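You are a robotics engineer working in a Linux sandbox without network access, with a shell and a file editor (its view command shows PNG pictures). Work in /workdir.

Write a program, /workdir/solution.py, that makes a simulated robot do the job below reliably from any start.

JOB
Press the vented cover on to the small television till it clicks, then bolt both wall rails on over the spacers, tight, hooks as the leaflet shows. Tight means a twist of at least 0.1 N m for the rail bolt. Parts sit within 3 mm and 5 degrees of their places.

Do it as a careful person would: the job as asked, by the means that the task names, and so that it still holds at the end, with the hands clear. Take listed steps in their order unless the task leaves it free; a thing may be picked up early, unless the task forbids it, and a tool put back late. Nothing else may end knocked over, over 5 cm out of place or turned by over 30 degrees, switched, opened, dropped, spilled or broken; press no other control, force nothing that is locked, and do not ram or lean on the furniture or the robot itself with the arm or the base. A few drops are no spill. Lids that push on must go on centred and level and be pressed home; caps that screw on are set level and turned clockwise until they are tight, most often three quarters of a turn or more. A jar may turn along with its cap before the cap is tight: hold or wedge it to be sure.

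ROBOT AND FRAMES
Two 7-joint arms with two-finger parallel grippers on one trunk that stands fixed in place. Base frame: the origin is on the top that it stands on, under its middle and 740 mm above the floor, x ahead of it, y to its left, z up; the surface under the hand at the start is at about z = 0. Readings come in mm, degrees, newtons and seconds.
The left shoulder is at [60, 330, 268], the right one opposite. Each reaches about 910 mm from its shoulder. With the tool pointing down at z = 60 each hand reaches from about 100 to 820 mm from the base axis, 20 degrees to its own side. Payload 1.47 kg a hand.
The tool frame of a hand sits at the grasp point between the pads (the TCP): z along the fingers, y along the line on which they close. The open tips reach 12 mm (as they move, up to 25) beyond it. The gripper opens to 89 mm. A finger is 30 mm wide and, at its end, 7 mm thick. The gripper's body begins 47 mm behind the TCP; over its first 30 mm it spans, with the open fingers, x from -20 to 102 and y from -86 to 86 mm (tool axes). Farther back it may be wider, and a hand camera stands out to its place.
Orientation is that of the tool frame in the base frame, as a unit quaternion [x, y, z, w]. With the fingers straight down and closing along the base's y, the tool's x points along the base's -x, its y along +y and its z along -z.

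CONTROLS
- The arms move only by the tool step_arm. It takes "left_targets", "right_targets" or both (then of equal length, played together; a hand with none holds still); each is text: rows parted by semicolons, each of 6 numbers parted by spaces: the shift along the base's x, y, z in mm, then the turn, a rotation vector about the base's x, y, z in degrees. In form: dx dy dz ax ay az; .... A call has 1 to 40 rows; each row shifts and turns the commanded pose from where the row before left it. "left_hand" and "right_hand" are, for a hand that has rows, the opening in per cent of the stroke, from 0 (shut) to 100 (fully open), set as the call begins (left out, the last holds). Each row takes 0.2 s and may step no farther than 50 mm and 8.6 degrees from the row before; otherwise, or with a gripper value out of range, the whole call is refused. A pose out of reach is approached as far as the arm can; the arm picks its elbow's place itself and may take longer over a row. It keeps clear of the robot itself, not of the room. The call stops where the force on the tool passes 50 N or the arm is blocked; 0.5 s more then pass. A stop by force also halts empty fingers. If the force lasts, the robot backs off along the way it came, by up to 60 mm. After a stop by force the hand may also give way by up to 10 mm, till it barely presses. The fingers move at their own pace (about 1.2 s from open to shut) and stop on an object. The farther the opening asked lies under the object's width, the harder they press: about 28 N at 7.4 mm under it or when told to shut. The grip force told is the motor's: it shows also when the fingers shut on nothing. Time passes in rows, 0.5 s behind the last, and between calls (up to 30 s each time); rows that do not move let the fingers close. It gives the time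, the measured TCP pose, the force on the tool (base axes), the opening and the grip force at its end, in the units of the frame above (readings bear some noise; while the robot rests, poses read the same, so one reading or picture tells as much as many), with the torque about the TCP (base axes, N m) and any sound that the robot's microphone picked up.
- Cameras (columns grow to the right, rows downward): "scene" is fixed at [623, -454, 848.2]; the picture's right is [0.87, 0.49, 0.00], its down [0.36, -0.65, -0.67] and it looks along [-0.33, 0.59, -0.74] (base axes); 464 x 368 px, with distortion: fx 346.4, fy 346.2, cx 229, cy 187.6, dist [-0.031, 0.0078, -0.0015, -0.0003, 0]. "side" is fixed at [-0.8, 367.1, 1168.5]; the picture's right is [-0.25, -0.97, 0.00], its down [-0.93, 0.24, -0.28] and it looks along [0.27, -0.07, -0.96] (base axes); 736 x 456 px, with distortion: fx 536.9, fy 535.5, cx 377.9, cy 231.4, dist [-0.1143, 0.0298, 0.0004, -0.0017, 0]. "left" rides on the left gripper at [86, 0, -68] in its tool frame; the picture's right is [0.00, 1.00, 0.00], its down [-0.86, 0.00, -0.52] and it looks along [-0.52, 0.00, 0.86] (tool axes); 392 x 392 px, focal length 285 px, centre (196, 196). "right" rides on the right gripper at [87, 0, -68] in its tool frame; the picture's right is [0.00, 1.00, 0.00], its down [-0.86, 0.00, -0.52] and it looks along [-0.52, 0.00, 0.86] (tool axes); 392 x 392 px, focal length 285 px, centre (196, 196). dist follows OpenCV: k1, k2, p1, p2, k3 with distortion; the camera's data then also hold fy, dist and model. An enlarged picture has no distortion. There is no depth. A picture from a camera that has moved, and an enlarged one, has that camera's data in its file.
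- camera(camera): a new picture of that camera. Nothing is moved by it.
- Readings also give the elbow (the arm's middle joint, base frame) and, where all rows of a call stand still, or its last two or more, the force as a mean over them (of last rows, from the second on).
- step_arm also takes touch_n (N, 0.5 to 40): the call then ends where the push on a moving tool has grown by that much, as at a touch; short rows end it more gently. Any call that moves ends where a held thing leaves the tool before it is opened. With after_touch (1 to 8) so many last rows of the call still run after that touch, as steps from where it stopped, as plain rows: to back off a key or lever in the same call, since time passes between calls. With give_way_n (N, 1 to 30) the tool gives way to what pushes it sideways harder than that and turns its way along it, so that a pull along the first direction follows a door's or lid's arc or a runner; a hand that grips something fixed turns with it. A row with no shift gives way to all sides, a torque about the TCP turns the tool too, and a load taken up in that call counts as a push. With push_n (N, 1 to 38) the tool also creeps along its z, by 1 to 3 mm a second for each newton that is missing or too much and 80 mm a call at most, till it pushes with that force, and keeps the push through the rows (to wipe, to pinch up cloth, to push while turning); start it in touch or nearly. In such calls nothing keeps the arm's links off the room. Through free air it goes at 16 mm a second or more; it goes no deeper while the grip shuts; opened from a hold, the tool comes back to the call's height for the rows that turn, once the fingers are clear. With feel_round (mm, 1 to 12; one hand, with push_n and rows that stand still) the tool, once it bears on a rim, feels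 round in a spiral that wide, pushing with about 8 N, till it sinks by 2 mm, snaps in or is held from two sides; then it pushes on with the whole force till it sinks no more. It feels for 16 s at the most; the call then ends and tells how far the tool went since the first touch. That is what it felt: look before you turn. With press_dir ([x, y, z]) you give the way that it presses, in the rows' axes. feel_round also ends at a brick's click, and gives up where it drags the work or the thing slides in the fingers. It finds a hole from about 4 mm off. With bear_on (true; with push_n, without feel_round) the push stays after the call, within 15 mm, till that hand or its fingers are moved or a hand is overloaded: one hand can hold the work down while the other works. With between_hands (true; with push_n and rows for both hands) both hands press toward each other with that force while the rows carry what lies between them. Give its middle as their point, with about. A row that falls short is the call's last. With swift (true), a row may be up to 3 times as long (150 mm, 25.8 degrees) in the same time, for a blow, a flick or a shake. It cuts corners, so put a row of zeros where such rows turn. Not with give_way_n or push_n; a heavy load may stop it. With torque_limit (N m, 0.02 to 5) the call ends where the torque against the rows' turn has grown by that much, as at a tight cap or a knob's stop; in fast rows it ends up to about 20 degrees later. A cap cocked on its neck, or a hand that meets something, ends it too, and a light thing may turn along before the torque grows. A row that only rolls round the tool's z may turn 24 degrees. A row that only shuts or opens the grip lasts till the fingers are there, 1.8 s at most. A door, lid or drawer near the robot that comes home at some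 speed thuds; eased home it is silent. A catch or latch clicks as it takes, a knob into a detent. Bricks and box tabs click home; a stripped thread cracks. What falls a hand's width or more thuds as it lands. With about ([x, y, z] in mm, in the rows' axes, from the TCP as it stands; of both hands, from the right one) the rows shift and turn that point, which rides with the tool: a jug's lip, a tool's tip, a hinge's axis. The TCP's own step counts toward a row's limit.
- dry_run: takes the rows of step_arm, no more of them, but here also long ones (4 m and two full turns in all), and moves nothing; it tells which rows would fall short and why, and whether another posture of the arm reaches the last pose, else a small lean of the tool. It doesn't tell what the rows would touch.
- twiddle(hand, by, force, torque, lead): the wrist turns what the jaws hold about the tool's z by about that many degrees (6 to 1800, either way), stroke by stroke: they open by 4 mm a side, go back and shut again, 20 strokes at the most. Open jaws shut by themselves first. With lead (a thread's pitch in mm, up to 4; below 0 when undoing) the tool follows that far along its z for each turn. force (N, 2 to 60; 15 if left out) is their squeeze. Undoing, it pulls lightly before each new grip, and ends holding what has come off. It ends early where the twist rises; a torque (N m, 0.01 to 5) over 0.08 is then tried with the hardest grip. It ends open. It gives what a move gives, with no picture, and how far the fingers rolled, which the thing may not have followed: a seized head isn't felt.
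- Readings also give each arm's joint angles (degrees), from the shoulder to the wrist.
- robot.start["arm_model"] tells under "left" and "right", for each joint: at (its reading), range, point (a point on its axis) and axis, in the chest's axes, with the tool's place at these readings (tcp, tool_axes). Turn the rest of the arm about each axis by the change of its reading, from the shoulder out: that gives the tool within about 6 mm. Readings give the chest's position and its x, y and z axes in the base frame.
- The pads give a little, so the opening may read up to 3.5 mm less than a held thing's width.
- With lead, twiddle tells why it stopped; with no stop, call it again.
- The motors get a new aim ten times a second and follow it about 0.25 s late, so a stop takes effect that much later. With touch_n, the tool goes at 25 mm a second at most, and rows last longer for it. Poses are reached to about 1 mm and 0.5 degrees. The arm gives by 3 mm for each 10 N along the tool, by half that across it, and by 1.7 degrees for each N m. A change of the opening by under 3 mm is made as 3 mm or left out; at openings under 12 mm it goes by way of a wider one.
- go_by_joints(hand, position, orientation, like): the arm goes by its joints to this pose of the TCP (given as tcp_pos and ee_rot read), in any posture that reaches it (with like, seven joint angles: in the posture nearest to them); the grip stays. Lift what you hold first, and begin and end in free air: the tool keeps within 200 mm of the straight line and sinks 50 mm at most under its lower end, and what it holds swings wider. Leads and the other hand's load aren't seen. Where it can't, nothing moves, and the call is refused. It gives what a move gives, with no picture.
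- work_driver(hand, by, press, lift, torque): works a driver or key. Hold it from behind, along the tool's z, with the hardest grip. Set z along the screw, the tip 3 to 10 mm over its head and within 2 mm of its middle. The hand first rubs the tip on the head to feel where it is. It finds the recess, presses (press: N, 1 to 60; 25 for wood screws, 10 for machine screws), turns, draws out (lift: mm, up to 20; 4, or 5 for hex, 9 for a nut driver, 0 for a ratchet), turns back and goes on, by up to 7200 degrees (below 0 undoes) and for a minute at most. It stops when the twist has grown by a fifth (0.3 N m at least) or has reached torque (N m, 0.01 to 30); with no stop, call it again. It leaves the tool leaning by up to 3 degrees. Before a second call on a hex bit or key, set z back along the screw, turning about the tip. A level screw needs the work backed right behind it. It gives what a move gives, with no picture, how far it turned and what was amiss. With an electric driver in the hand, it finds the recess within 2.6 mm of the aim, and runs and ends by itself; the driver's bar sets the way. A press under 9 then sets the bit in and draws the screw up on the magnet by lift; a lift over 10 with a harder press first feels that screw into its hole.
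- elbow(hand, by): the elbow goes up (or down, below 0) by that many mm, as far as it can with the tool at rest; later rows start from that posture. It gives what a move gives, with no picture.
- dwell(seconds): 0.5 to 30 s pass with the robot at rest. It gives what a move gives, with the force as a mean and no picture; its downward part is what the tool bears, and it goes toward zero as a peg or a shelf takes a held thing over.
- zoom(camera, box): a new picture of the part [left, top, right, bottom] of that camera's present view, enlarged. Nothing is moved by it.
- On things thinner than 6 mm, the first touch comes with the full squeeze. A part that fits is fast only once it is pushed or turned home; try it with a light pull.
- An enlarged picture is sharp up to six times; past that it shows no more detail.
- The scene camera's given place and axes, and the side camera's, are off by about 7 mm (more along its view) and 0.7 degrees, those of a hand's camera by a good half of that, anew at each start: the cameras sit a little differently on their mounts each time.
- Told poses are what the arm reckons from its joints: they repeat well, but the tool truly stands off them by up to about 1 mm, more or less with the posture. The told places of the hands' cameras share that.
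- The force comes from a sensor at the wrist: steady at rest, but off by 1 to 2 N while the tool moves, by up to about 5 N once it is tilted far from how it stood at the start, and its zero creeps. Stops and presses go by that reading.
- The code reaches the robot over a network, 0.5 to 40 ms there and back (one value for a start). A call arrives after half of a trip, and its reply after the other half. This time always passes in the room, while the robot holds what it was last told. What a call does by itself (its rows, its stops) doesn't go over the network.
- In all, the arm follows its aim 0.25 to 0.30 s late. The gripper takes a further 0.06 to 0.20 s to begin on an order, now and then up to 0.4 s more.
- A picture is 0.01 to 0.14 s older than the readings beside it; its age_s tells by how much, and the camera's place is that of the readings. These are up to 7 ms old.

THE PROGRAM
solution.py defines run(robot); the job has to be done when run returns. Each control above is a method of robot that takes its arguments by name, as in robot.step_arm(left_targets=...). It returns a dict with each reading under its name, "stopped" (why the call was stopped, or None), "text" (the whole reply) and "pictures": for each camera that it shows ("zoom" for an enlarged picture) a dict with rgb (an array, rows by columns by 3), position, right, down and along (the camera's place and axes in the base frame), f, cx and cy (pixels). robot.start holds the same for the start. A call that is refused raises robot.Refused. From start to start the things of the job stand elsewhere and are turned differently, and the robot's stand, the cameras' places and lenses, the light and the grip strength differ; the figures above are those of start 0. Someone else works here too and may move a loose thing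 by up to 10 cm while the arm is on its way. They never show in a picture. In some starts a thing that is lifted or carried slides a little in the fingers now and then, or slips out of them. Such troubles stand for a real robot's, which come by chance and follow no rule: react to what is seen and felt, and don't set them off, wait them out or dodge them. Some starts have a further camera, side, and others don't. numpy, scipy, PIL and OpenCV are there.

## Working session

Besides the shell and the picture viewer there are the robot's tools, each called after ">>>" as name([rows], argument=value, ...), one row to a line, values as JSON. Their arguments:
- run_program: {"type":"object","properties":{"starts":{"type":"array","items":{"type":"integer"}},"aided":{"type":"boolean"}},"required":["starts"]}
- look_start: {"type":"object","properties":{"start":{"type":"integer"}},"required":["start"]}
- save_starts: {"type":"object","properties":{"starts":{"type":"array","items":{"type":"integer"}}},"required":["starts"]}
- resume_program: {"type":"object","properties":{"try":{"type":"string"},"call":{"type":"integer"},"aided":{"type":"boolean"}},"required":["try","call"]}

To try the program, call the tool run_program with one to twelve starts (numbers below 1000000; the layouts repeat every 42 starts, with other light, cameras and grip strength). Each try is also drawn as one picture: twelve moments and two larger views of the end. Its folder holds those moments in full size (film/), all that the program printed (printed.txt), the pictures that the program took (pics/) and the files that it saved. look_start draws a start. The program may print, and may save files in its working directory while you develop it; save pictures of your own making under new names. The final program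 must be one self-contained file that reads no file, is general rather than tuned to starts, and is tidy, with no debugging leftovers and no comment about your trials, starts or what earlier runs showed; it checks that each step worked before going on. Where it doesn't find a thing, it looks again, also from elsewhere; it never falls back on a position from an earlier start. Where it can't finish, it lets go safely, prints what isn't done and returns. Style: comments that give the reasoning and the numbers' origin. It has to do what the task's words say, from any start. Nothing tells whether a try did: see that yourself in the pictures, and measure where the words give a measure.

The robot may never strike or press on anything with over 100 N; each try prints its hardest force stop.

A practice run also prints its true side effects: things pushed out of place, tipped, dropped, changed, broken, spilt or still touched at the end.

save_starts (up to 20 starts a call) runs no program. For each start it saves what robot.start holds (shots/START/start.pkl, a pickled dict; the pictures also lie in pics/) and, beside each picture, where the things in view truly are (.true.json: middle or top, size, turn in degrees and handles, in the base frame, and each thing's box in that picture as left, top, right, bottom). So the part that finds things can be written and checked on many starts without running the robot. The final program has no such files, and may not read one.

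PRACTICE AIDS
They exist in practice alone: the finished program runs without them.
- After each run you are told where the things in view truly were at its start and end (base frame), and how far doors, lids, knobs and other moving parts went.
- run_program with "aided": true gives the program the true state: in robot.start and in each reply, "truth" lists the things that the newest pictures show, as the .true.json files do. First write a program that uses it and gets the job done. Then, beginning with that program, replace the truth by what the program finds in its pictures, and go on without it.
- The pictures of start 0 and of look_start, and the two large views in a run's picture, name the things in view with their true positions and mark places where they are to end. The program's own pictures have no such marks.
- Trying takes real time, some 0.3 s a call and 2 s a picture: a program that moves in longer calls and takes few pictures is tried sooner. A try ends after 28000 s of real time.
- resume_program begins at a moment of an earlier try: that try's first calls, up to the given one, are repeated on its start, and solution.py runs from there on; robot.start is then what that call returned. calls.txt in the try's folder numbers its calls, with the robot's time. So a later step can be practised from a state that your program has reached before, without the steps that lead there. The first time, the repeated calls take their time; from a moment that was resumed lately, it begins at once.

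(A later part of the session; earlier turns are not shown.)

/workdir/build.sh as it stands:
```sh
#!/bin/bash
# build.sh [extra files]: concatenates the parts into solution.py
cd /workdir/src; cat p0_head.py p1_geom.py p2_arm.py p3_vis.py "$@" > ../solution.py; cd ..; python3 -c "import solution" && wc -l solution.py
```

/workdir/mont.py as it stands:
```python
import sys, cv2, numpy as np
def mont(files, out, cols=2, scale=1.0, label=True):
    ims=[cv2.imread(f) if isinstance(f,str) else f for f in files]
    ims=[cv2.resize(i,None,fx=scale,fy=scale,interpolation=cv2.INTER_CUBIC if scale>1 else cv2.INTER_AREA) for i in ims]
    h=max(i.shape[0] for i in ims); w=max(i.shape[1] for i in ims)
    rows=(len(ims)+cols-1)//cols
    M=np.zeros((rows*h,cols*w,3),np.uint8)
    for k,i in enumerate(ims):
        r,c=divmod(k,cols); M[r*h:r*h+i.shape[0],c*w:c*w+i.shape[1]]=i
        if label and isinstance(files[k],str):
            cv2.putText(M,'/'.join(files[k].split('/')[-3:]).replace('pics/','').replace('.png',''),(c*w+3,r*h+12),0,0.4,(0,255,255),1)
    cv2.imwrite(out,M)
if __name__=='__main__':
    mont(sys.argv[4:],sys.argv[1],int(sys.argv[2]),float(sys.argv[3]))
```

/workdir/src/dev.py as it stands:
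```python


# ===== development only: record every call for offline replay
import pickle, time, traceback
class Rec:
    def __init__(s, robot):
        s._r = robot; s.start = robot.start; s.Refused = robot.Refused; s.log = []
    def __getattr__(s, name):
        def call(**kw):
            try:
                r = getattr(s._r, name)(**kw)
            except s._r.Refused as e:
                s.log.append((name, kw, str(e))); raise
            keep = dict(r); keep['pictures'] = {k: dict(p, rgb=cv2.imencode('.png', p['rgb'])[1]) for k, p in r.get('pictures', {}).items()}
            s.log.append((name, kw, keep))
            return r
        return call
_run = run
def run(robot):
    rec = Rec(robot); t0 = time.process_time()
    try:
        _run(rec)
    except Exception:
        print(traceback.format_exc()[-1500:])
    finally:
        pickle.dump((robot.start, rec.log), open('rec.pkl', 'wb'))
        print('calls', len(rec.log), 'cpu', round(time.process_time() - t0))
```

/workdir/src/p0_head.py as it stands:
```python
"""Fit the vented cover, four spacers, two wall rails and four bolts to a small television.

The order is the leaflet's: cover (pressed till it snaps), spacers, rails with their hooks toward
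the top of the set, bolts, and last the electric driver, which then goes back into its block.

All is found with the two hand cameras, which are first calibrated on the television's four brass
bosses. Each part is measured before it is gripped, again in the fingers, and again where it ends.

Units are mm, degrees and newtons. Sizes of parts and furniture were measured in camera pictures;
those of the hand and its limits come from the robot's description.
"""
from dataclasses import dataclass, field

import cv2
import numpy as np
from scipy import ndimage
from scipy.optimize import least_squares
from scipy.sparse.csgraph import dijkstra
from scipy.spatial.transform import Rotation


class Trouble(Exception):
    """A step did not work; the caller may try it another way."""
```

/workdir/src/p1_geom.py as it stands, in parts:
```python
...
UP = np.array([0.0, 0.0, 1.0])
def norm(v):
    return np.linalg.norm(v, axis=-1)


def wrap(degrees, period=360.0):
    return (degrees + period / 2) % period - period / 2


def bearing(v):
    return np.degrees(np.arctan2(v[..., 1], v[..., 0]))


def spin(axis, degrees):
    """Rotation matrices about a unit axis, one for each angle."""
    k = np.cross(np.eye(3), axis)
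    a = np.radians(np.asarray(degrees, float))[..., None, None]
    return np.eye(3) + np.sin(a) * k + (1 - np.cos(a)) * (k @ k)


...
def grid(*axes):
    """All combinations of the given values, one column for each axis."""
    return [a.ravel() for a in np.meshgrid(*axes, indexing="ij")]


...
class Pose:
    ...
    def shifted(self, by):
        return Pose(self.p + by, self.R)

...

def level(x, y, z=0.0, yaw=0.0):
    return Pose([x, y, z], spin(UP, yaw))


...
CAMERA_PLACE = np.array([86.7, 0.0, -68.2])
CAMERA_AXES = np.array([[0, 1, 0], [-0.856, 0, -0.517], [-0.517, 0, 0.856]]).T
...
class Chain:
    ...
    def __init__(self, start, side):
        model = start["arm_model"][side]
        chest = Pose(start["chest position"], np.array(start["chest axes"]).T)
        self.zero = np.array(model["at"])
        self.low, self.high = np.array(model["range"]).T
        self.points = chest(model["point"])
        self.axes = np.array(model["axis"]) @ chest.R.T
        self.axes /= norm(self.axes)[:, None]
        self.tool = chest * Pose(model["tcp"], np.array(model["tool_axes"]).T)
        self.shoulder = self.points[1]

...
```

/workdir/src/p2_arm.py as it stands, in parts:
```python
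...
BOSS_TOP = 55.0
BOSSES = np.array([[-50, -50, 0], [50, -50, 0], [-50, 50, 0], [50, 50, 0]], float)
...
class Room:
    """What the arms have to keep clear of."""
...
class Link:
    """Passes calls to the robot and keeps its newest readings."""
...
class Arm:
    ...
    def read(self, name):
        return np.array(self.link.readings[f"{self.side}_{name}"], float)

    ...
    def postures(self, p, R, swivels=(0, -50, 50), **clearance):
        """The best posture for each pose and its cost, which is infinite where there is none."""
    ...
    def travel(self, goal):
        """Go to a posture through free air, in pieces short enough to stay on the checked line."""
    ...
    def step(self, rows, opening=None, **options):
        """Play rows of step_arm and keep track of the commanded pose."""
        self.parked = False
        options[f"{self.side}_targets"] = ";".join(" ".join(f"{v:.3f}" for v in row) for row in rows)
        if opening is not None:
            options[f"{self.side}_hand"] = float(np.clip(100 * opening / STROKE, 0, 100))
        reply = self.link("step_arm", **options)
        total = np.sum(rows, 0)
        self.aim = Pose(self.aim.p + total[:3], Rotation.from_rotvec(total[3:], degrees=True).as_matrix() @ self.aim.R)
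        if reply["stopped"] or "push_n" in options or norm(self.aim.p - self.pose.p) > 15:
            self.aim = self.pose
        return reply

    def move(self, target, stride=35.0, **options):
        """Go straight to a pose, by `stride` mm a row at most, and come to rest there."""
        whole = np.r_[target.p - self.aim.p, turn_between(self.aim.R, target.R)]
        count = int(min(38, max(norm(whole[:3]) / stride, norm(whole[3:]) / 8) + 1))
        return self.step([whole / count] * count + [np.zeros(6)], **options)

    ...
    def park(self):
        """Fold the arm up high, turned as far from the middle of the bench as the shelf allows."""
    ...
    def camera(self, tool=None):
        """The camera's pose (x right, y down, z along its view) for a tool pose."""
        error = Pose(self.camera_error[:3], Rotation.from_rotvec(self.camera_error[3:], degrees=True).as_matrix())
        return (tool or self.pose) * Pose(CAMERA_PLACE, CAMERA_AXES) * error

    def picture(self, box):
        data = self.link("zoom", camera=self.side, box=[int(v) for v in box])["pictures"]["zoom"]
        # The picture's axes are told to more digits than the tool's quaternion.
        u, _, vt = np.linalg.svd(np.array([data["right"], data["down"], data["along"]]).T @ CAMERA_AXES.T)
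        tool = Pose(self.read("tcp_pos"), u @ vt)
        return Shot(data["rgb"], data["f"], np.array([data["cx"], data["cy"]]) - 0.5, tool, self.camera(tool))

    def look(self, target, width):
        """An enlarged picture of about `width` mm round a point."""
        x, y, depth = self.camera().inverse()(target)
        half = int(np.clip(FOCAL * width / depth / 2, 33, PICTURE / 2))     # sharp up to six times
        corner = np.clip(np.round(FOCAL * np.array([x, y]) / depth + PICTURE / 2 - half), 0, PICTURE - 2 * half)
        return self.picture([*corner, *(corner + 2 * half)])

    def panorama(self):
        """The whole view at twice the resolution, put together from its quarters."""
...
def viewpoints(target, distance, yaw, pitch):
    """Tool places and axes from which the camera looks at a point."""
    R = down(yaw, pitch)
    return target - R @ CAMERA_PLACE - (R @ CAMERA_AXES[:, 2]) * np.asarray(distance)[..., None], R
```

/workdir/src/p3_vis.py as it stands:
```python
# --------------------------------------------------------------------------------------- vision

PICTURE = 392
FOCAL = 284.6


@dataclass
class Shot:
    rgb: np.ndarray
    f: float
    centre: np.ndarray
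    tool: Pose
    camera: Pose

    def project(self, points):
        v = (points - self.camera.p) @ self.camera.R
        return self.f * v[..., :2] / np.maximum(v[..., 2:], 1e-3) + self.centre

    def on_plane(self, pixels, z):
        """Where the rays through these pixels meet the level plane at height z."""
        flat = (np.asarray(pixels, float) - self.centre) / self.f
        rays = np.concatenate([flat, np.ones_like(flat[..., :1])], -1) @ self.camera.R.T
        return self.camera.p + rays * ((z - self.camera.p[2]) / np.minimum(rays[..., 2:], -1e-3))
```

>>> run_program(starts=[0,3,38], aided=true)

```text
start 0: the program ran to its end; ended at 91 s after 92 calls; force stops 0; side effects: none; picture: runs/013_start0/film.png
truly, at the start (base frame, mm): rail spacer middle [448.0, 501.0, 7.0], turned 147.0 degrees; rail spacer middle [109.0, 399.0, 7.0], turned 117.0 degrees; rail spacer middle [419.0, 715.0, 7.0], turned -97.0 degrees; rail spacer middle [370.0, 727.0, 7.0], turned -1.0 degrees; short wall rail middle [330.0, -80.0, 13.0], turned -88.0 degrees; short wall rail middle [283.0, -153.0, 13.0], turned -103.0 degrees; vented cover middle [309.0, 559.0, 19.0], turned 98.0 degrees; rail bolt middle [227.0, -310.0, 13.0], turned 180.0 degrees; rail bolt middle [169.0, 4.0, 13.0], turned 62.0 degrees; rail bolt middle [477.0, -190.0, 13.0], turned 119.0 degrees; rail bolt middle [152.0, -133.0, 13.0], turned 131.0 degrees; electric cross screwdriver middle [620.0, -105.0, 159.0], turned -119.0 degrees; small television middle [357.0, 210.0, 33.0], turned -90.0 degrees; cross screwdriver middle [544.0, 583.0, 15.0], turned -82.0 degrees; leaflet middle [631.0, 210.0, 133.0], turned -90.0 degrees; tool block middle [621.0, -106.0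, 35.0], turned -119.0 degrees
truly, at the end (base frame, mm): rail spacer middle [448.0, 501.0, 7.0], turned 147.0 degrees; rail spacer middle [109.0, 399.0, 7.0], turned 117.0 degrees; rail spacer middle [419.0, 715.0, 7.0], turned -97.0 degrees; rail spacer middle [370.0, 727.0, 7.0], turned -1.0 degrees; short wall rail middle [330.0, -80.0, 13.0], turned -88.0 degrees; short wall rail middle [283.0, -153.0, 13.0], turned -103.0 degrees; vented cover middle [309.0, 559.0, 19.0], turned 98.0 degrees; rail bolt middle [227.0, -310.0, 13.0], turned 180.0 degrees; rail bolt middle [169.0, 4.0, 13.0], turned 62.0 degrees; rail bolt middle [477.0, -190.0, 13.0], turned 119.0 degrees; rail bolt middle [152.0, -133.0, 13.0], turned 131.0 degrees; small television middle [357.0, 210.0, 33.0], turned -90.0 degrees
truly, parts that move: way bar (green end pushed in: it drives in; red: o slides from -5 (shut) to 5 (open) mm: 5 at the start, 5 to 5 on the way, 5 at the end; electric cross screwdriver shaft turns from 0 (shut) to 360 (open) degrees: 0 at the start, 0 to 0 on the way, 0 at the end
['stopped', 'text', '1.00 times; it has an f, cx and cy of its own', 'truth', 'pictures']
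calls 92 cpu 1

start 3: the program ran to its end; ended at 13 s after 9 calls; force stops 0; side effects: none; picture: runs/013_start3/film.png
truly, at the start (base frame, mm): rail spacer middle [438.0, 248.0, 7.0], turned 95.0 degrees; rail spacer middle [379.0, 316.0, 7.0], turned 42.0 degrees; rail spacer middle [543.0, 353.0, 7.0], turned 90.0 degrees; short wall rail middle [316.0, -484.0, 13.0], turned -87.0 degrees; short wall rail middle [357.0, -546.0, 13.0], turned 86.0 degrees; vented cover middle [192.0, 155.0, 19.0], turned 18.0 degrees; rail bolt middle [165.0, -531.0, 13.0], turned -178.0 degrees; rail bolt middle [410.0, -601.0, 13.0], turned -112.0 degrees; rail bolt middle [460.0, -608.0, 13.0], turned -19.0 degrees; leaflet middle [631.0, -190.0, 133.0], turned -90.0 degrees; cross screwdriver middle [523.0, 169.0, 15.0], turned -105.0 degrees; small television middle [357.0, -190.0, 33.0], turned -90.0 degrees
truly, at the end (base frame, mm): rail spacer middle [438.0, 248.0, 7.0], turned 95.0 degrees; rail spacer middle [330.0, 202.0, 7.0], turned 22.0 degrees; rail spacer middle [379.0, 316.0, 7.0], turned 42.0 degrees; rail spacer middle [543.0, 353.0, 7.0], turned 90.0 degrees; short wall rail middle [316.0, -484.0, 13.0], turned -87.0 degrees; short wall rail middle [357.0, -546.0, 13.0], turned 86.0 degrees; vented cover middle [192.0, 155.0, 19.0], turned 18.0 degrees; rail bolt middle [460.0, -608.0, 13.0], turned -19.0 degrees; coin middle [120.0, 602.0, 209.0], turned -90.0 degrees
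truly, parts that move: way bar (green end pushed in: it drives in; red: o slides from -5 (shut) to 5 (open) mm: 5 at the start, 5 to 5 on the way, 5 at the end; electric cross screwdriver shaft turns from 0 (shut) to 360 (open) degrees: 0 at the start, 0 to 0 on the way, 0 at the end
['stopped', 'text', '1.00 times; it has an f, cx and cy of its own', 'truth', 'pictures']
Traceback (most recent call last):
  File "solution.py", line 582, in run
    _run(rec)
    ~~~~^^^^^
  File "solution.py", line 550, in run
    tv=[t for t in r['truth'] if t['name']=='small television'][0]['centre']
       ~~~~~~~~~~~~~~~~~~~~~~~~~~~~~~~~~~~~~~~~~~~~~~~~~~~~~~~~^^^
IndexError: list index out of range

calls 9 cpu 0

start 38: the program ran to its end; ended at 11 s after 7 calls; force stops 0; side effects: none; picture: runs/013_start38/film.png
truly, at the start (base frame, mm): rail spacer middle [497.0, 126.0, 7.0], turned -62.0 degrees; rail spacer middle [294.0, 164.0, 7.0], turned 50.0 degrees; rail spacer middle [413.0, 159.0, 7.0], turned -85.0 degrees; rail spacer middle [122.0, -72.0, 7.0], turned -56.0 degrees; short wall rail middle [330.0, -480.0, 13.0], turned -88.0 degrees; short wall rail middle [50.0, -574.0, 13.0], turned 0.0 degrees; vented cover middle [171.0, 169.0, 19.0], turned -83.0 degrees; rail bolt middle [458.0, -479.0, 13.0], turned 24.0 degrees; rail bolt middle [435.0, -645.0, 13.0], turned -158.0 degrees; rail bolt middle [464.0, -680.0, 13.0], turned 53.0 degrees; rail bolt middle [249.0, -547.0, 13.0], turned 64.0 degrees; leaflet middle [627.0, -189.0, 133.0], turned -91.0 degrees; small television middle [357.0, -190.0, 33.0], turned -90.0 degrees; cross screwdriver middle [598.0, 175.0, 15.0], turned -90.0 degrees
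truly, at the end (base frame, mm): rail spacer middle [497.0, 126.0, 7.0], turned -62.0 degrees; rail spacer middle [294.0, 164.0, 7.0], turned 50.0 degrees; rail spacer middle [413.0, 159.0, 7.0], turned -85.0 degrees; rail spacer middle [122.0, -72.0, 7.0], turned -56.0 degrees; short wall rail middle [330.0, -480.0, 13.0], turned -88.0 degrees; short wall rail middle [50.0, -574.0, 13.0], turned 0.0 degrees; vented cover middle [171.0, 169.0, 19.0], turned -83.0 degrees; rail bolt middle [458.0, -479.0, 13.0], turned 24.0 degrees; rail bolt middle [435.0, -645.0, 13.0], turned -158.0 degrees; rail bolt middle [464.0, -680.0, 13.0], turned 53.0 degrees; rail bolt middle [249.0, -547.0, 13.0], turned 64.0 degrees
truly, parts that move: way bar (green end pushed in: it drives in; red: o slides from -5 (shut) to 5 (open) mm: 5 at the start, 5 to 5 on the way, 5 at the end; electric cross screwdriver shaft turns from 0 (shut) to 360 (open) degrees: 0 at the start, 0 to 0 on the way, 0 at the end
['stopped', 'text', '1.00 times; it has an f, cx and cy of its own', 'truth', 'pictures']
Traceback (most recent call last):
  File "solution.py", line 582, in run
    _run(rec)
    ~~~~^^^^^
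  File "solution.py", line 550, in run
    tv=[t for t in r['truth'] if t['name']=='small television'][0]['centre']
       ~~~~~~~~~~~~~~~~~~~~~~~~~~~~~~~~~~~~~~~~~~~~~~~~~~~~~~~~^^^
IndexError: list index out of range

calls 7 cpu 0
```

```bash
cd /workdir; cat > rec.py <<'E'
import pickle,cv2,numpy as np,sys
def load(d):
    start,log=pickle.load(open(d+'/rec.pkl','rb'))
    return start,log
def pic(reply):
    p=dict(reply['pictures']['zoom']); p['rgb']=cv2.imdecode(p['rgb'],1); return p
if __name__=='__main__':
    # rec.py dir cols scale [from to step | list]
    from mont import mont
    st,log=load(sys.argv[1]); ims=[]
    sel=eval(sys.argv[4]) if len(sys.argv)>4 else range(1,len(log)+1)
    for i,(n,kw,r) in enumerate(log,1):
        if n=='zoom' and i in sel:
            im=pic(r)['rgb'][...,::-1].copy(); cv2.putText(im,f"{i} {kw['camera'][0]}",(3,14),0,0.5,(0,255,255),1); ims.append(im)
    print(len(ims)); mont(ims,'v/a.png',int(sys.argv[2]),float(sys.argv[3]))
E
python3 mont.py v/b.png 2 1 runs/013_start3/pics/009_zoom.png runs/013_start38/pics/007_zoom.png; python3 rec.py runs/013_start0 8 0.55; python3 - <<'E'
from rec import *
st,log=load('runs/013_start0')
for i,(n,kw,r) in enumerate(log[:40],1):
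    if n=='go_by_joints': print(i,kw['hand'],np.round(kw['like']),np.round(np.array(r[kw['hand']+'_joint angles'])-kw['like'],1),np.round(np.array(r[kw['hand']+'_tcp_pos'])-kw['position'],1),r['time'])
    if n=='dwell': print('   dwell',np.round(np.array(r['right_tcp_pos'])-log[i-2][2]['right_tcp_pos'],1))
E
```

```text
40
3 left [ -0. -37.   0. 112.  -0. 105.   0.] [ 0.5 -0.2 -0.4  0.1 -0.1 -0.2  0.4] [ 0.1  0.  -0.2] 5.8
4 right [ 49. -30.  -0. 106.   0.  74.  -0.] [-2.   0.1  1.2 -0.3  1.1  0.2 -0.7] [ 0.1 -0.1  0.6] 9.1
7 left [-37. -38.  -0. 112.  -0. 105.   0.] [ 0.5  0.1 -0.3 -0.  -0.1  0.1 -0. ] [-0.3  0.3 -0.2] 10.7
8 left [-75. -37.   0. 112.  -0. 105.   0.] [ 0.7  0.  -0.4 -0.1 -0.3  0.1  0.2] [-0.9  0.1  0. ] 12.2
9 right [ 53.   5.   1.  85.   3.  81. -77.] [-0.8  0.2  0.9 -0.4 -0.1  0.3 -0.1] [-0.1  0.6 -0.2] 14.4
10 right [  60.   40.   -0.   64.    6.   87. -153.] [-2.  -0.4  3.3  0.8 -1.9 -0.7  0.9] [-0.  -0.1 -0.1] 16.8
   dwell [ 0.  -0.1 -0.1]
13 right [ 63.  31.   0.  86.  -0.  63. -88.] [-1.9 -0.   2.6  0.  -1.7 -0.1  1. ] [0.2 0.1 0.5] 19.9
   dwell [0.1 0.  0.1]
16 right [ 57.  19.  -0.  99.  21.  53. -67.] [-2.7  0.1  3.2  0.  -1.5 -0.2  0.8] [-0.5  0.1 -0.5] 22.2
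   dwell [0.3 0.2 0.5]
19 right [62. 44.  0. 64. -0. 78.  0.] [-0.3  0.1  0.4 -0.1 -0.2  0.2  0.3] [ 0.2 -0.4 -0.6] 25.3
   dwell [0.  0.3 0.3]
22 right [ 68.  22.  -0. 105. -24.  45.  72.] [-0.6 -0.2  0.7  0.2 -0.3 -0.2  0.3] [-0.4 -0.  -0.2] 28.6
   dwell [ 0.2  0.  -0.1]
25 right [54. 30. -0. 79.  5. 71. 81.] [-0.  -0.3  0.2  0.5 -0.2 -0.4  0.3] [-0.4  0.1 -0.5] 31.0
   dwell [ 0.3 -0.1  0.3]
28 right [ 63.  37.   0.  76.  -4.  74. 152.] [ 0.6 -0.  -0.7  0.1  0.4 -0.  -0.4] [-0.2 -0.4 -0.2] 34.2
   dwell [-0.2  0.1  0. ]
31 right [ 59. -10.  -0. 105.  -2.  78. 101.] [-3.3 -0.1  3.1  0.1  0.4 -0.  -0.3] [-0.  -0.5  0.3] 37.2
32 right [ 54. -56.  -0. 134.  -1.  83.  51.] [-2.6 -0.1  1.1 -0.   1.4  0.1 -1.6] [-0.3 -0.4  0.1] 39.0
33 right [  49. -102.   -0.  164.   -0.   87.   -0.] [ -51.6   37.6    4.   -15.2 -152.6 -162.5  128.6] [ 0.1 -0.5  0. ] 43.2
38 right [   5.  -56.    3.  148. -102.  -37.   86.] [-0.5  0.2  0.2 -0.3  0.1 -0.6  0.2] [0.1 0.4 0.4] 45.1
39 right [ 13. -47.   1. 148. -51.   1.  43.] [ 0.2  0.  -0.   0.1  0.6  0.1 -0.5] [ 0.   0.7 -0.2] 46.9
40 right [ 20. -39.  -0. 148.   0.  40.  -0.] [-0.3 -0.1  0.4  0.1  0.2 -0.   0. ] [-0.4  0.4  0.2] 48.8[ WARN:0@0.007] global loadsave.cpp:275 findDecoder imread_('runs/013_start3/pics/009_zoom.png'): can't open/read file: check file path/integrity
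Traceback (most recent call last):
  File "/workdir/mont.py", line 14, in <module>
    mont(sys.argv[4:],sys.argv[1],int(sys.argv[2]),float(sys.argv[3]))
    ~~~~^^^^^^^^^^^^^^^^^^^^^^^^^^^^^^^^^^^^^^^^^^^^^^^^^^^^^^^^^^^^^^
  File "/workdir/mont.py", line 4, in mont
    ims=[cv2.resize(i,None,fx=scale,fy=scale,interpolation=cv2.INTER_CUBIC if scale>1 else cv2.INTER_AREA) for i in ims]
         ~~~~~~~~~~^^^^^^^^^^^^^^^^^^^^^^^^^^^^^^^^^^^^^^^^^^^^^^^^^^^^^^^^^^^^^^^^^^^^^^^^^^^^^^^^^^^^^^^
cv2.error: OpenCV(4.12.0) /io/opencv/modules/imgproc/src/resize.cpp:4208: error: (-215:Assertion failed) !ssize.empty() in function 'resize'
```

View /workdir/v/b.png

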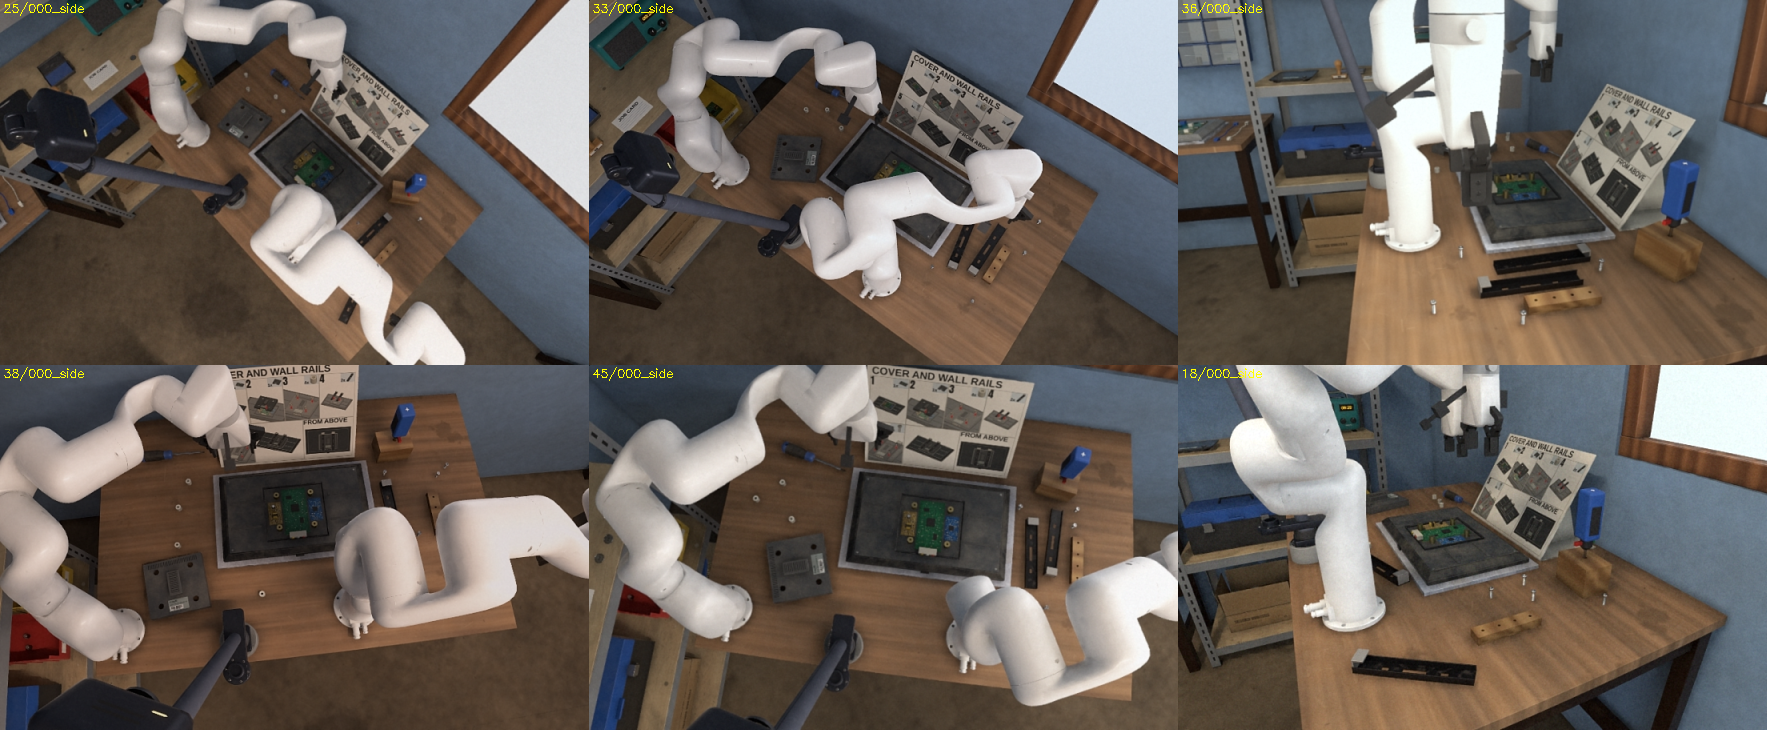

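View /workdir/v/a.png

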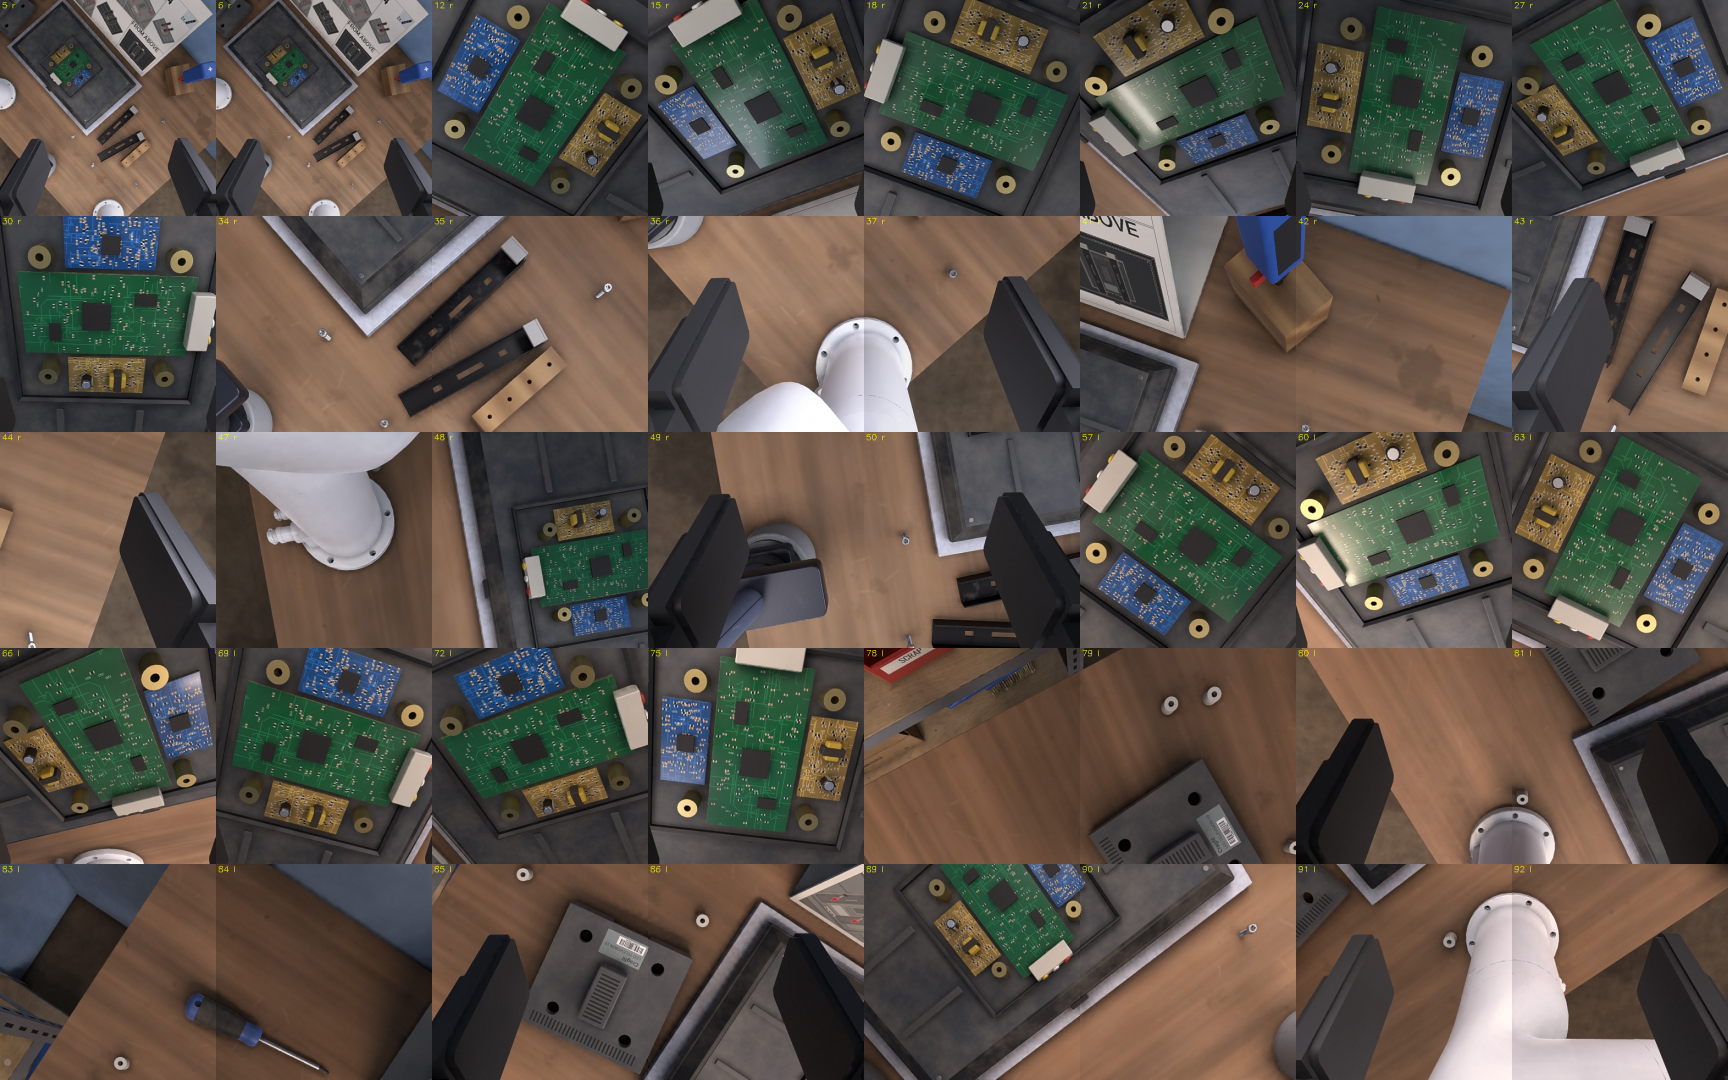

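```bash
cd /workdir; ls runs/013_start3/pics runs/013_start3; du -sh runs/013_start0; python3 - <<'E'
from rec import *
from mont import mont
ims=[]
for s in(3,38):
    st,log=load(f'runs/013_start{s}'); ims.append(pic(log[-1][2])['rgb'][...,::-1]); print([t['name'] for t in log[-1][2]['truth']])
mont(ims,'v/b.png',2,1.2)
E
```

```text
runs/013_start3:
calls.txt
film
film.png
pics
printed.txt
rec.pkl
solution.py

runs/013_start3/pics:
000_left.json
000_left.png
000_right.json
000_right.png
000_scene.json
000_scene.png
000_side.json
000_side.png
010_zoom.json
010_zoom.png
011_zoom.json
011_zoom.png
24M	runs/013_start0
['rail spacer', 'rail spacer', 'rail spacer', 'rail spacer', 'short wall rail', 'short wall rail', 'vented cover', 'rail bolt', 'rail bolt', 'rail bolt', 'coin']
['rail spacer', 'rail spacer', 'rail spacer', 'rail spacer', 'short wall rail', 'short wall rail', 'vented cover', 'rail bolt', 'rail bolt', 'rail bolt', 'rail bolt']
```

View /workdir/v/b.png

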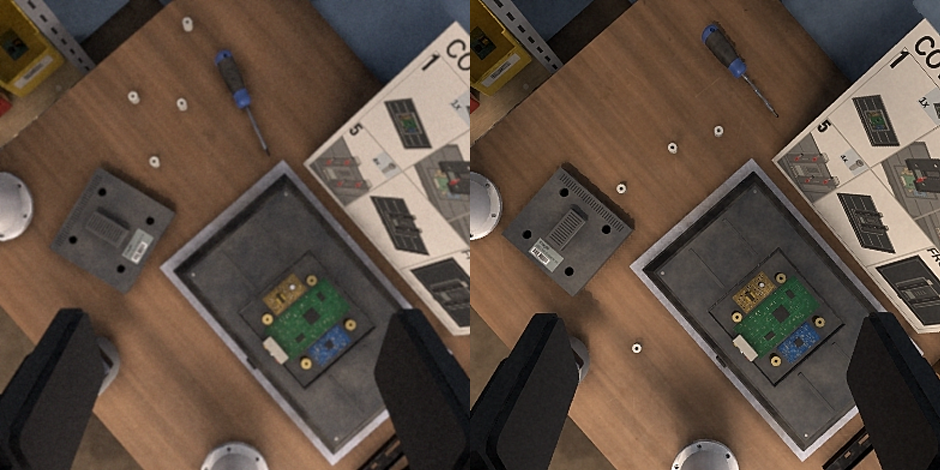

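```bash
cd /workdir/src; python3 - <<'E'
s=open('p1_geom.py').read()
s=s.replace('''        self.low, self.high = np.array(model["range"]).T
''','''        self.low, self.high = np.array(model["range"]).T
        self.low[1] = -75.0     # leaning back farther folds the hand on to the shoulder
''')
s=s.replace('''def level(x, y''','''def nudge(v):
    """A pose from a shift and a rotation vector in degrees."""
    return Pose(v[:3], Rotation.from_rotvec(v[3:6], degrees=True).as_matrix())


def level(x, y''')
open('p1_geom.py','w').write(s)
s=open('p2_arm.py').read()
s=s.replace('''        error = Pose(self.camera_error[:3], Rotation.from_rotvec(self.camera_error[3:], degrees=True).as_matrix())
        return (tool or self.pose) * Pose(CAMERA_PLACE, CAMERA_AXES) * error
''','''        return (tool or self.pose) * Pose(CAMERA_PLACE, CAMERA_AXES) * nudge(self.camera_error)
''')
s=s.replace("Rotation.from_rotvec(total[3:], degrees=True).as_matrix() @ self.aim.R","nudge(total).R @ self.aim.R")
open('p2_arm.py','w').write(s)
E
cat >> p3_vis.py <<'E'
    def sample(self, pixels, image=None):
        """The picture's values at these pixels, NaN outside it."""
        image = self.rgb.astype(np.float32) if image is None else image
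        return cv2.remap(image, np.clip(pixels, -9, 9999).astype(np.float32), None, cv2.INTER_LINEAR,
                         borderValue=(np.nan,) * 3)

    def plan(self, frame, half, cell):
        """The level plane of `frame` as seen from straight above, and each cell's place."""
        steps = np.arange(-half, half + cell / 2, cell)
        places = frame(np.stack(np.meshgrid(steps, steps, [0.0], indexing="ij"), -1)[:, :, 0])
        return self.sample(self.project(places)), places


# An outline is an array of edge points: place, tangent and polarity. Tangents run anticlockwise
# round a patch that is lighter (+1) or darker (-1) than its surroundings, or just different (0).

def circle(radius, centre, polarity, count=40, arc=(0, 360)):
    a = np.radians(np.linspace(*arc, count, endpoint=False))
    c, s = np.cos(a), np.sin(a)
    return np.c_[radius * np.c_[c, s, 0 * a] + centre, -s, c, 0 * a, np.full(count, polarity)]


def line(start, end, polarity, count=12):
    along = np.subtract(end, start) / norm(np.subtract(end, start))
    return np.c_[np.linspace(start, end, count), np.tile([*along, polarity], (count, 1))]


def find_edges(shot, image, pose, outline, reach):
    """Look `reach` mm to both sides of each outline point for the clearest edge.

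    Gives the pixels found, the normals there, mm for a pixel, and which points found an edge.
    """
    points = pose(outline[:, :3])
    pixels = shot.project(points)
    tangents = shot.project(points + 0.1 * outline[:, 3:6] @ pose.R.T) - pixels
    normals = tangents[:, ::-1] * [-1, 1] / (norm(tangents)[:, None] + 1e-9)     # point outward
    size = norm(points - shot.camera.p) / shot.f
    offsets = np.maximum(reach / size, 2.5)[:, None] * np.linspace(-1, 1, 41)
    line_up = pixels[:, None] + offsets[..., None] * normals[:, None]
    inner, outer = (shot.sample(line_up + side * 1.5 * normals[:, None], image) for side in (-1, 1))
    polarity = outline[:, 6:]
    step = np.where(polarity == 0, norm(inner - outer) / 1.7, polarity * (inner - outer).mean(-1))
    step = np.nan_to_num(step, nan=0.0)
    best = (step * (1 - 0.5 * np.linspace(-1, 1, 41) ** 2))[:, 1:-1].argmax(1) + 1
    rows = np.arange(len(best))
    before, peak, after = (step[rows, best + k] for k in (-1, 0, 1))
    between = np.clip(0.5 * (after - before) / np.maximum(2 * peak - before - after, 1e-6), -1, 1)
    offset = offsets[rows, best] + between * (offsets[:, 1] - offsets[:, 0])
    clear = peak > 2.5 + 0.05 * np.nan_to_num(inner[rows, best].mean(-1))      # over the grain
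    return pixels + offset[:, None] * normals, normals, size, clear


def fit(shot, outline, start, freedom, reach):
    """Move an outline on to a picture's edges; gives its pose and the share of points that agree.

    `freedom` tells how far each of the shifts and turns in the outline's own frame may be off.
    One more unknown takes up the blur, which makes light patches grow.
    """
    image = cv2.GaussianBlur(shot.rgb.astype(np.float32), (0, 0), 1.0)
    freedom = np.r_[freedom, 0.15]
    free = freedom > 0

    def unpack(x):
        full = np.zeros(7)
        full[free] = x * freedom[free]
        return start * nudge(full), full[6]

    def misses(x):
        pose, growth = unpack(x)
        across = ((shot.project(pose(outline[:, :3])) - pixels) * normals).sum(-1)
        return across * size + growth * outline[:, 6]

    x = np.zeros(free.sum())
    for window in reach * np.array([1, 0.6, 0.3, 0.2]):
        pixels, normals, size, clear = find_edges(shot, image, unpack(x)[0], outline, max(window, 0.4))
        scale = max(window / 4, size.mean())
        x = least_squares(lambda x: np.r_[misses(x)[clear] / scale, x * 0.2], x,
                          loss="cauchy", max_nfev=12).x
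    agree = clear & (abs(misses(x)) < np.maximum(0.2, 1.2 * size))
    return unpack(x)[0], float(agree.mean())


def radii(half, cell):
    steps = np.arange(-half, half + cell / 2, cell)
    return np.hypot(steps[:, None], steps)


def mean_over(image, mask):
    return cv2.filter2D(image, -1, mask.astype(np.float32) / mask.sum(), borderType=cv2.BORDER_REPLICATE)


def ring_scores(shot, frame, half, bore, radius, cell=0.7):
    """For each place round `frame`: how much lighter a ring is there than its bore and its rim."""
    view, places = shot.plan(frame, half, cell)
    light = np.log(np.nan_to_num(view[..., :2].mean(-1), nan=60.0) + 10)
    r = radii(cell * np.ceil((radius + 3) / cell), cell)
    ring = mean_over(light, (r > bore + 0.6) & (r < radius - 0.6))
    inner, outer = mean_over(light, r < bore - 0.6), mean_over(light, (r > radius + 0.6) & (r < radius + 3))
    return np.minimum(ring - inner, 2 * (ring - outer)), places


def find_square(scores, places, yaws):
    """The best set of four scores 100 mm apart, as the bosses are; gives its frame and mean score."""
    cell = norm(places[1, 0] - places[0, 0])
    ahead = bearing(places[1, 0] - places[0, 0])
    scores = ndimage.maximum_filter(np.clip(scores, 0, 0.6), 3) + 0.05 * scores
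    best = (-np.inf, None)
    for yaw in yaws:
        offsets = np.round(BOSSES @ spin(UP, yaw).T / cell).astype(int)[:, :2]
        total = sum(ndimage.shift(scores, -offset, order=0) for offset in offsets) / 4
        at = np.unravel_index(total.argmax(), total.shape)
        if total[at] > best[0]:
            best = (total[at], level(*places[at], ahead + yaw))
    return best[1], best[0]


def find_board(shot):
    """The middle of the green circuit board in the set's open bay, or None."""
    view, places = shot.plan(level(350, 0, 45), 420, 3)
    red, green, blue = np.moveaxis(np.nan_to_num(view), -1, 0)
    share = ndimage.uniform_filter(((green > 1.2 * red + 3) & (green > blue)).astype(float), 27)
    if share.max() < 0.25:      # it is 62 by 125 mm and fills over half of this 81 mm window
        return None
    patches = ndimage.label(share > 0.6 * share.max())[0]
    return places[patches == patches.flat[share.argmax()]].mean(0)


BOSS = np.r_[circle(8.25, 0, 1), circle(2.6, 0, -1, 20)]


def calibrate(sightings, tv):
    """Fit the camera's mounting error and the bosses' place to (shot, boss, pixel) sightings."""
    def misses(x):
        bosses = (tv * level(x[6], x[7], BOSS_TOP + x[8], x[9]))(BOSSES)
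        errors = []
        for shot, boss, pixel in sightings:
            shot.camera = shot.tool * Pose(CAMERA_PLACE, CAMERA_AXES) * nudge(x)
            errors.append((shot.project(bosses[boss]) - pixel) * norm(bosses[boss] - shot.camera.p) / shot.f)
        # The mount is said to be off by about 4 mm and 0.4 degrees; the bosses' height is known.
        return np.r_[np.ravel(errors), 0.2 * x[:6] / [4, 4, 4, 0.4, 0.4, 0.4], 0.2 * x[8] / 0.3]

    result = least_squares(misses, np.zeros(10), loss="soft_l1", f_scale=0.3)
    x = result.x
    return x[:6], tv * level(x[6], x[7], 0, x[9]), float(np.sqrt(np.mean(result.fun**2)))


E
python3 - <<'E'
s=open('/workdir/src/p3_vis.py').read()
s=s.replace("-1e-3))\n\n\n    def sample","-1e-3))\n\n    def sample")
open('/workdir/src/p3_vis.py','w').write(s)
E
cat > x_collect.py <<'E'
def run(robot):
    link=Link(robot); room=Room()
    arms=[Arm(link,s,room) for s in('left','right')]
    L,Rr=arms; L.other=Rr; Rr.other=L
    for a in arms:
        if a.pose.p[2]<330: a.move(a.pose.shifted((330-a.pose.p[2])*UP))
    L.park()
    def view(a,target,dist,yaws,pitches,w=0.02):
        y,p=grid(yaws,pitches)
        P,R=viewpoints(np.array(target,float),dist,y,p)
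        q,c=a.postures(P,R)
        c=c+abs(p-pitches[0])*w+abs(wrap(y-yaws[0]))/100
        if np.isinf(c.min()): print('no view',a.side,target,yaws[0],pitches[0]); return False
        a.other.park(); a.travel(q[c.argmin()])
        if abs(a.q-q[c.argmin()]).max()>10: print('posture',a.q,q[c.argmin()].round())
        return True
    az=lambda a,t: float(bearing(np.array(t,float)-a.base))
    view(Rr,[350,0,0],640,az(Rr,[350,0,0])+np.array([180,150,210]),[31,20])
    c=find_board(Rr.picture([0,0,392,392]))
    f=level(c[0],c[1],55)
    sq,sc=find_square(*ring_scores(Rr.look(f.p,230),f,110,2.6,8.25),np.arange(-20,21,1))
    print('board',c.round(),sq.p.round(1),round(sq.yaw,1),round(sc,2))
    room.tv=level(*sq.p[:2],0,sq.yaw); L.parked=False
    top=room.tv([0,0,55])
    for a in (Rr,L):
        S=[]
        for rel,pitch,dist in[(-30,25,240),(-90,0,200),(-130,20,260),(-180,-12,200),(-230,20,200),(-270,-5,260),(-330,15,200)]:
            if view(a,top,dist,[az(a,top)+rel],[pitch,pitch/2,0]):
                shot=a.look(top,180)
                f=room.tv*level(0,0,55)
                sq,sc=find_square(*ring_scores(shot,f,85,2.6,8.25),np.arange(-3,3.1,1))
                for i,b in enumerate(BOSSES):
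                    p,ag=fit(shot,BOSS,sq*Pose(b),[3,3,0,0,0,0],2.5)
                    if ag>0.6: S.append((shot,i,shot.project(p.p)))
        a.camera_error,room.tv,rms=calibrate(S,room.tv)
        print(a.side,len(S),a.camera_error.round(2),room.tv.p.round(2),round(room.tv.yaw,2),round(rms,2))
        sgn=1 if a is L else -1
        for x,y in((190,390),(470,390),(140,60)):
            t=[x,room.tv.p[1]+sgn*y,0]
            if view(a,t,420,az(a,t)+np.array([180,150,210,120,240,90,270,45,-45]),[31,20,10,0],0.05): a.panorama()
E
cd ..; ./build.sh x_collect.py dev.py; python3 - <<'E'
from solution import *
from rec import *
import time
st,log=load('runs/013_start0')
def shots(log):
    rd={}
    for n,kw,r in log:
        if isinstance(r,str): continue
        rd.update(r)
        if n=='zoom':
            d=pic(r);side=kw['camera']
            u,_,vt=np.linalg.svd(np.array([d['right'],d['down'],d['along']]).T@CAMERA_AXES.T)
            tool=Pose(rd[side+'_tcp_pos'],u@vt)
            yield side,Shot(d['rgb'],d['f'],np.array([d['cx'],d['cy']])-.5,tool,tool*Pose(CAMERA_PLACE,CAMERA_AXES))
SS=list(shots(log)); print(find_board(SS[0][1]))
for side,idx in(('right',range(2,9)),('left',range(21,28))):
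    S=[];tv=level(350,210)
    for i in idx:
        shot=SS[i][1];t=time.time()
        sq,sc=find_square(*ring_scores(shot,tv*level(0,0,55),85,2.6,8.25),np.arange(-3,3.1,1));o=[]
        for k,b in enumerate(BOSSES):
            p,ag=fit(shot,BOSS,sq*Pose(b),[3,3,0,0,0,0],2.5);o.append((round(ag,2),round(float(norm(p.p-sq(b))),1)))
            if ag>.6:S.append((shot,k,shot.project(p.p)))
        print(sq.p.round(1),round(sq.yaw,1),round(sc,2),o,round(time.time()-t,2))
    e,tv,rms=calibrate(S,tv);print(e.round(2),tv.p.round(2),tv.yaw,rms)
E
```

```text
748 solution.py
[350.1145686  211.26449788  45.        ]
[350.4 211.1  55. ] 0.0 0.67 [(1.0, 0.3), (1.0, 0.6), (1.0, 0.5), (1.0, 0.6)] 0.05
[351.1 211.1  55. ] 0.0 0.68 [(1.0, 0.7), (1.0, 0.5), (1.0, 0.5), (1.0, 0.3)] 0.05
[350.4 210.4  55. ] 0.0 0.69 [(1.0, 0.4), (1.0, 0.7), (1.0, 0.3), (1.0, 0.6)] 0.05
[350.4 209.7  55. ] 0.0 0.7 [(1.0, 0.5), (1.0, 0.5), (1.0, 0.9), (1.0, 0.4)] 0.05
[350.4 210.4  55. ] 0.0 0.68 [(1.0, 0.5), (1.0, 0.2), (1.0, 1.1), (1.0, 0.6)] 0.05
[349.7 211.1  55. ] 0.0 0.67 [(1.0, 0.7), (1.0, 0.4), (1.0, 0.8), (1.0, 0.6)] 0.05
[349.7 211.1  55. ] 0.0 0.66 [(1.0, 0.4), (1.0, 0.3), (1.0, 0.7), (1.0, 1.0)] 0.05
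[-1.79 -0.33  0.23 -0.05  0.34  0.12] [350.23 210.79   0.  ] 0.2484215775477453 0.12559715101912583
[350.4 209.   55. ] 1.0 0.66 [(1.0, 1.6), (1.0, 1.1), (1.0, 2.1), (1.0, 1.7)] 0.05
[349.7 208.3  55. ] 1.0 0.66 [(1.0, 2.2), (1.0, 1.4), (1.0, 2.2), (1.0, 2.1)] 0.05
[348.3 209.   55. ] 1.0 0.67 [(1.0, 1.4), (1.0, 1.0), (1.0, 2.1), (1.0, 1.7)] 0.05
[347.6 209.7  55. ] 1.0 0.62 [(1.0, 2.2), (1.0, 1.9), (1.0, 3.2), (0.85, 2.2)] 0.05
[349.  210.4  55. ] 1.0 0.63 [(1.0, 2.5), (1.0, 1.1), (1.0, 2.8), (1.0, 2.0)] 0.05
[349.7 212.5  55. ] 0.0 0.57 [(1.0, 2.0), (0.98, 1.7), (0.97, 1.4), (0.93, 0.8)] 0.05
[351.1 210.4  55. ] 1.0 0.65 [(1.0, 2.0), (1.0, 1.2), (1.0, 2.8), (1.0, 2.0)] 0.05
[-2.35 -1.82  4.26 -0.13  0.45 -0.07] [349.41 210.24   0.  ] 0.38691382443011824 0.15808371423299483
```

```bash
cd /workdir; python3 - <<'E'
s=open('src/x_collect.py').read()
old=s[s.index("        for rel,pitch,dist in"):s.index("        print(a.side,len(S)")]
new='''        shots=[]
        for rel,pitch,dist,aside in[(-30,25,250,60),(-80,0,190,0),(-120,20,280,-80),(-180,-12,200,0),(-180,10,260,80),(-230,25,200,0),(-270,-5,260,-70),(-330,15,200,0)]:
            yaw=az(a,top)+rel
            if view(a,top+spin(UP,yaw)@[0,aside,0],dist,[yaw],[pitch,pitch/2,0]):
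                shots.append(a.look(top,190))
        for reach in(4,1.5):
            S=[]
            for shot in shots:
                sq=room.tv*level(0,0,55)
                if reach>2: sq,sc=find_square(*ring_scores(shot,sq,85,2.6,8.25),np.arange(-3,3.1,1))
                for i,b in enumerate(BOSSES):
                    p,ag=fit(shot,BOSS,sq*Pose(b),[3,3,0,0,0,0],reach)
                    if ag>0.6: S.append((shot,i,shot.project(p.p)))
            a.camera_error,room.tv,rms=calibrate(S,room.tv)
'''
open('src/x_collect.py','w').write(s.replace(old,new))
E
./build.sh x_collect.py dev.py
```

```text
753 solution.py
```

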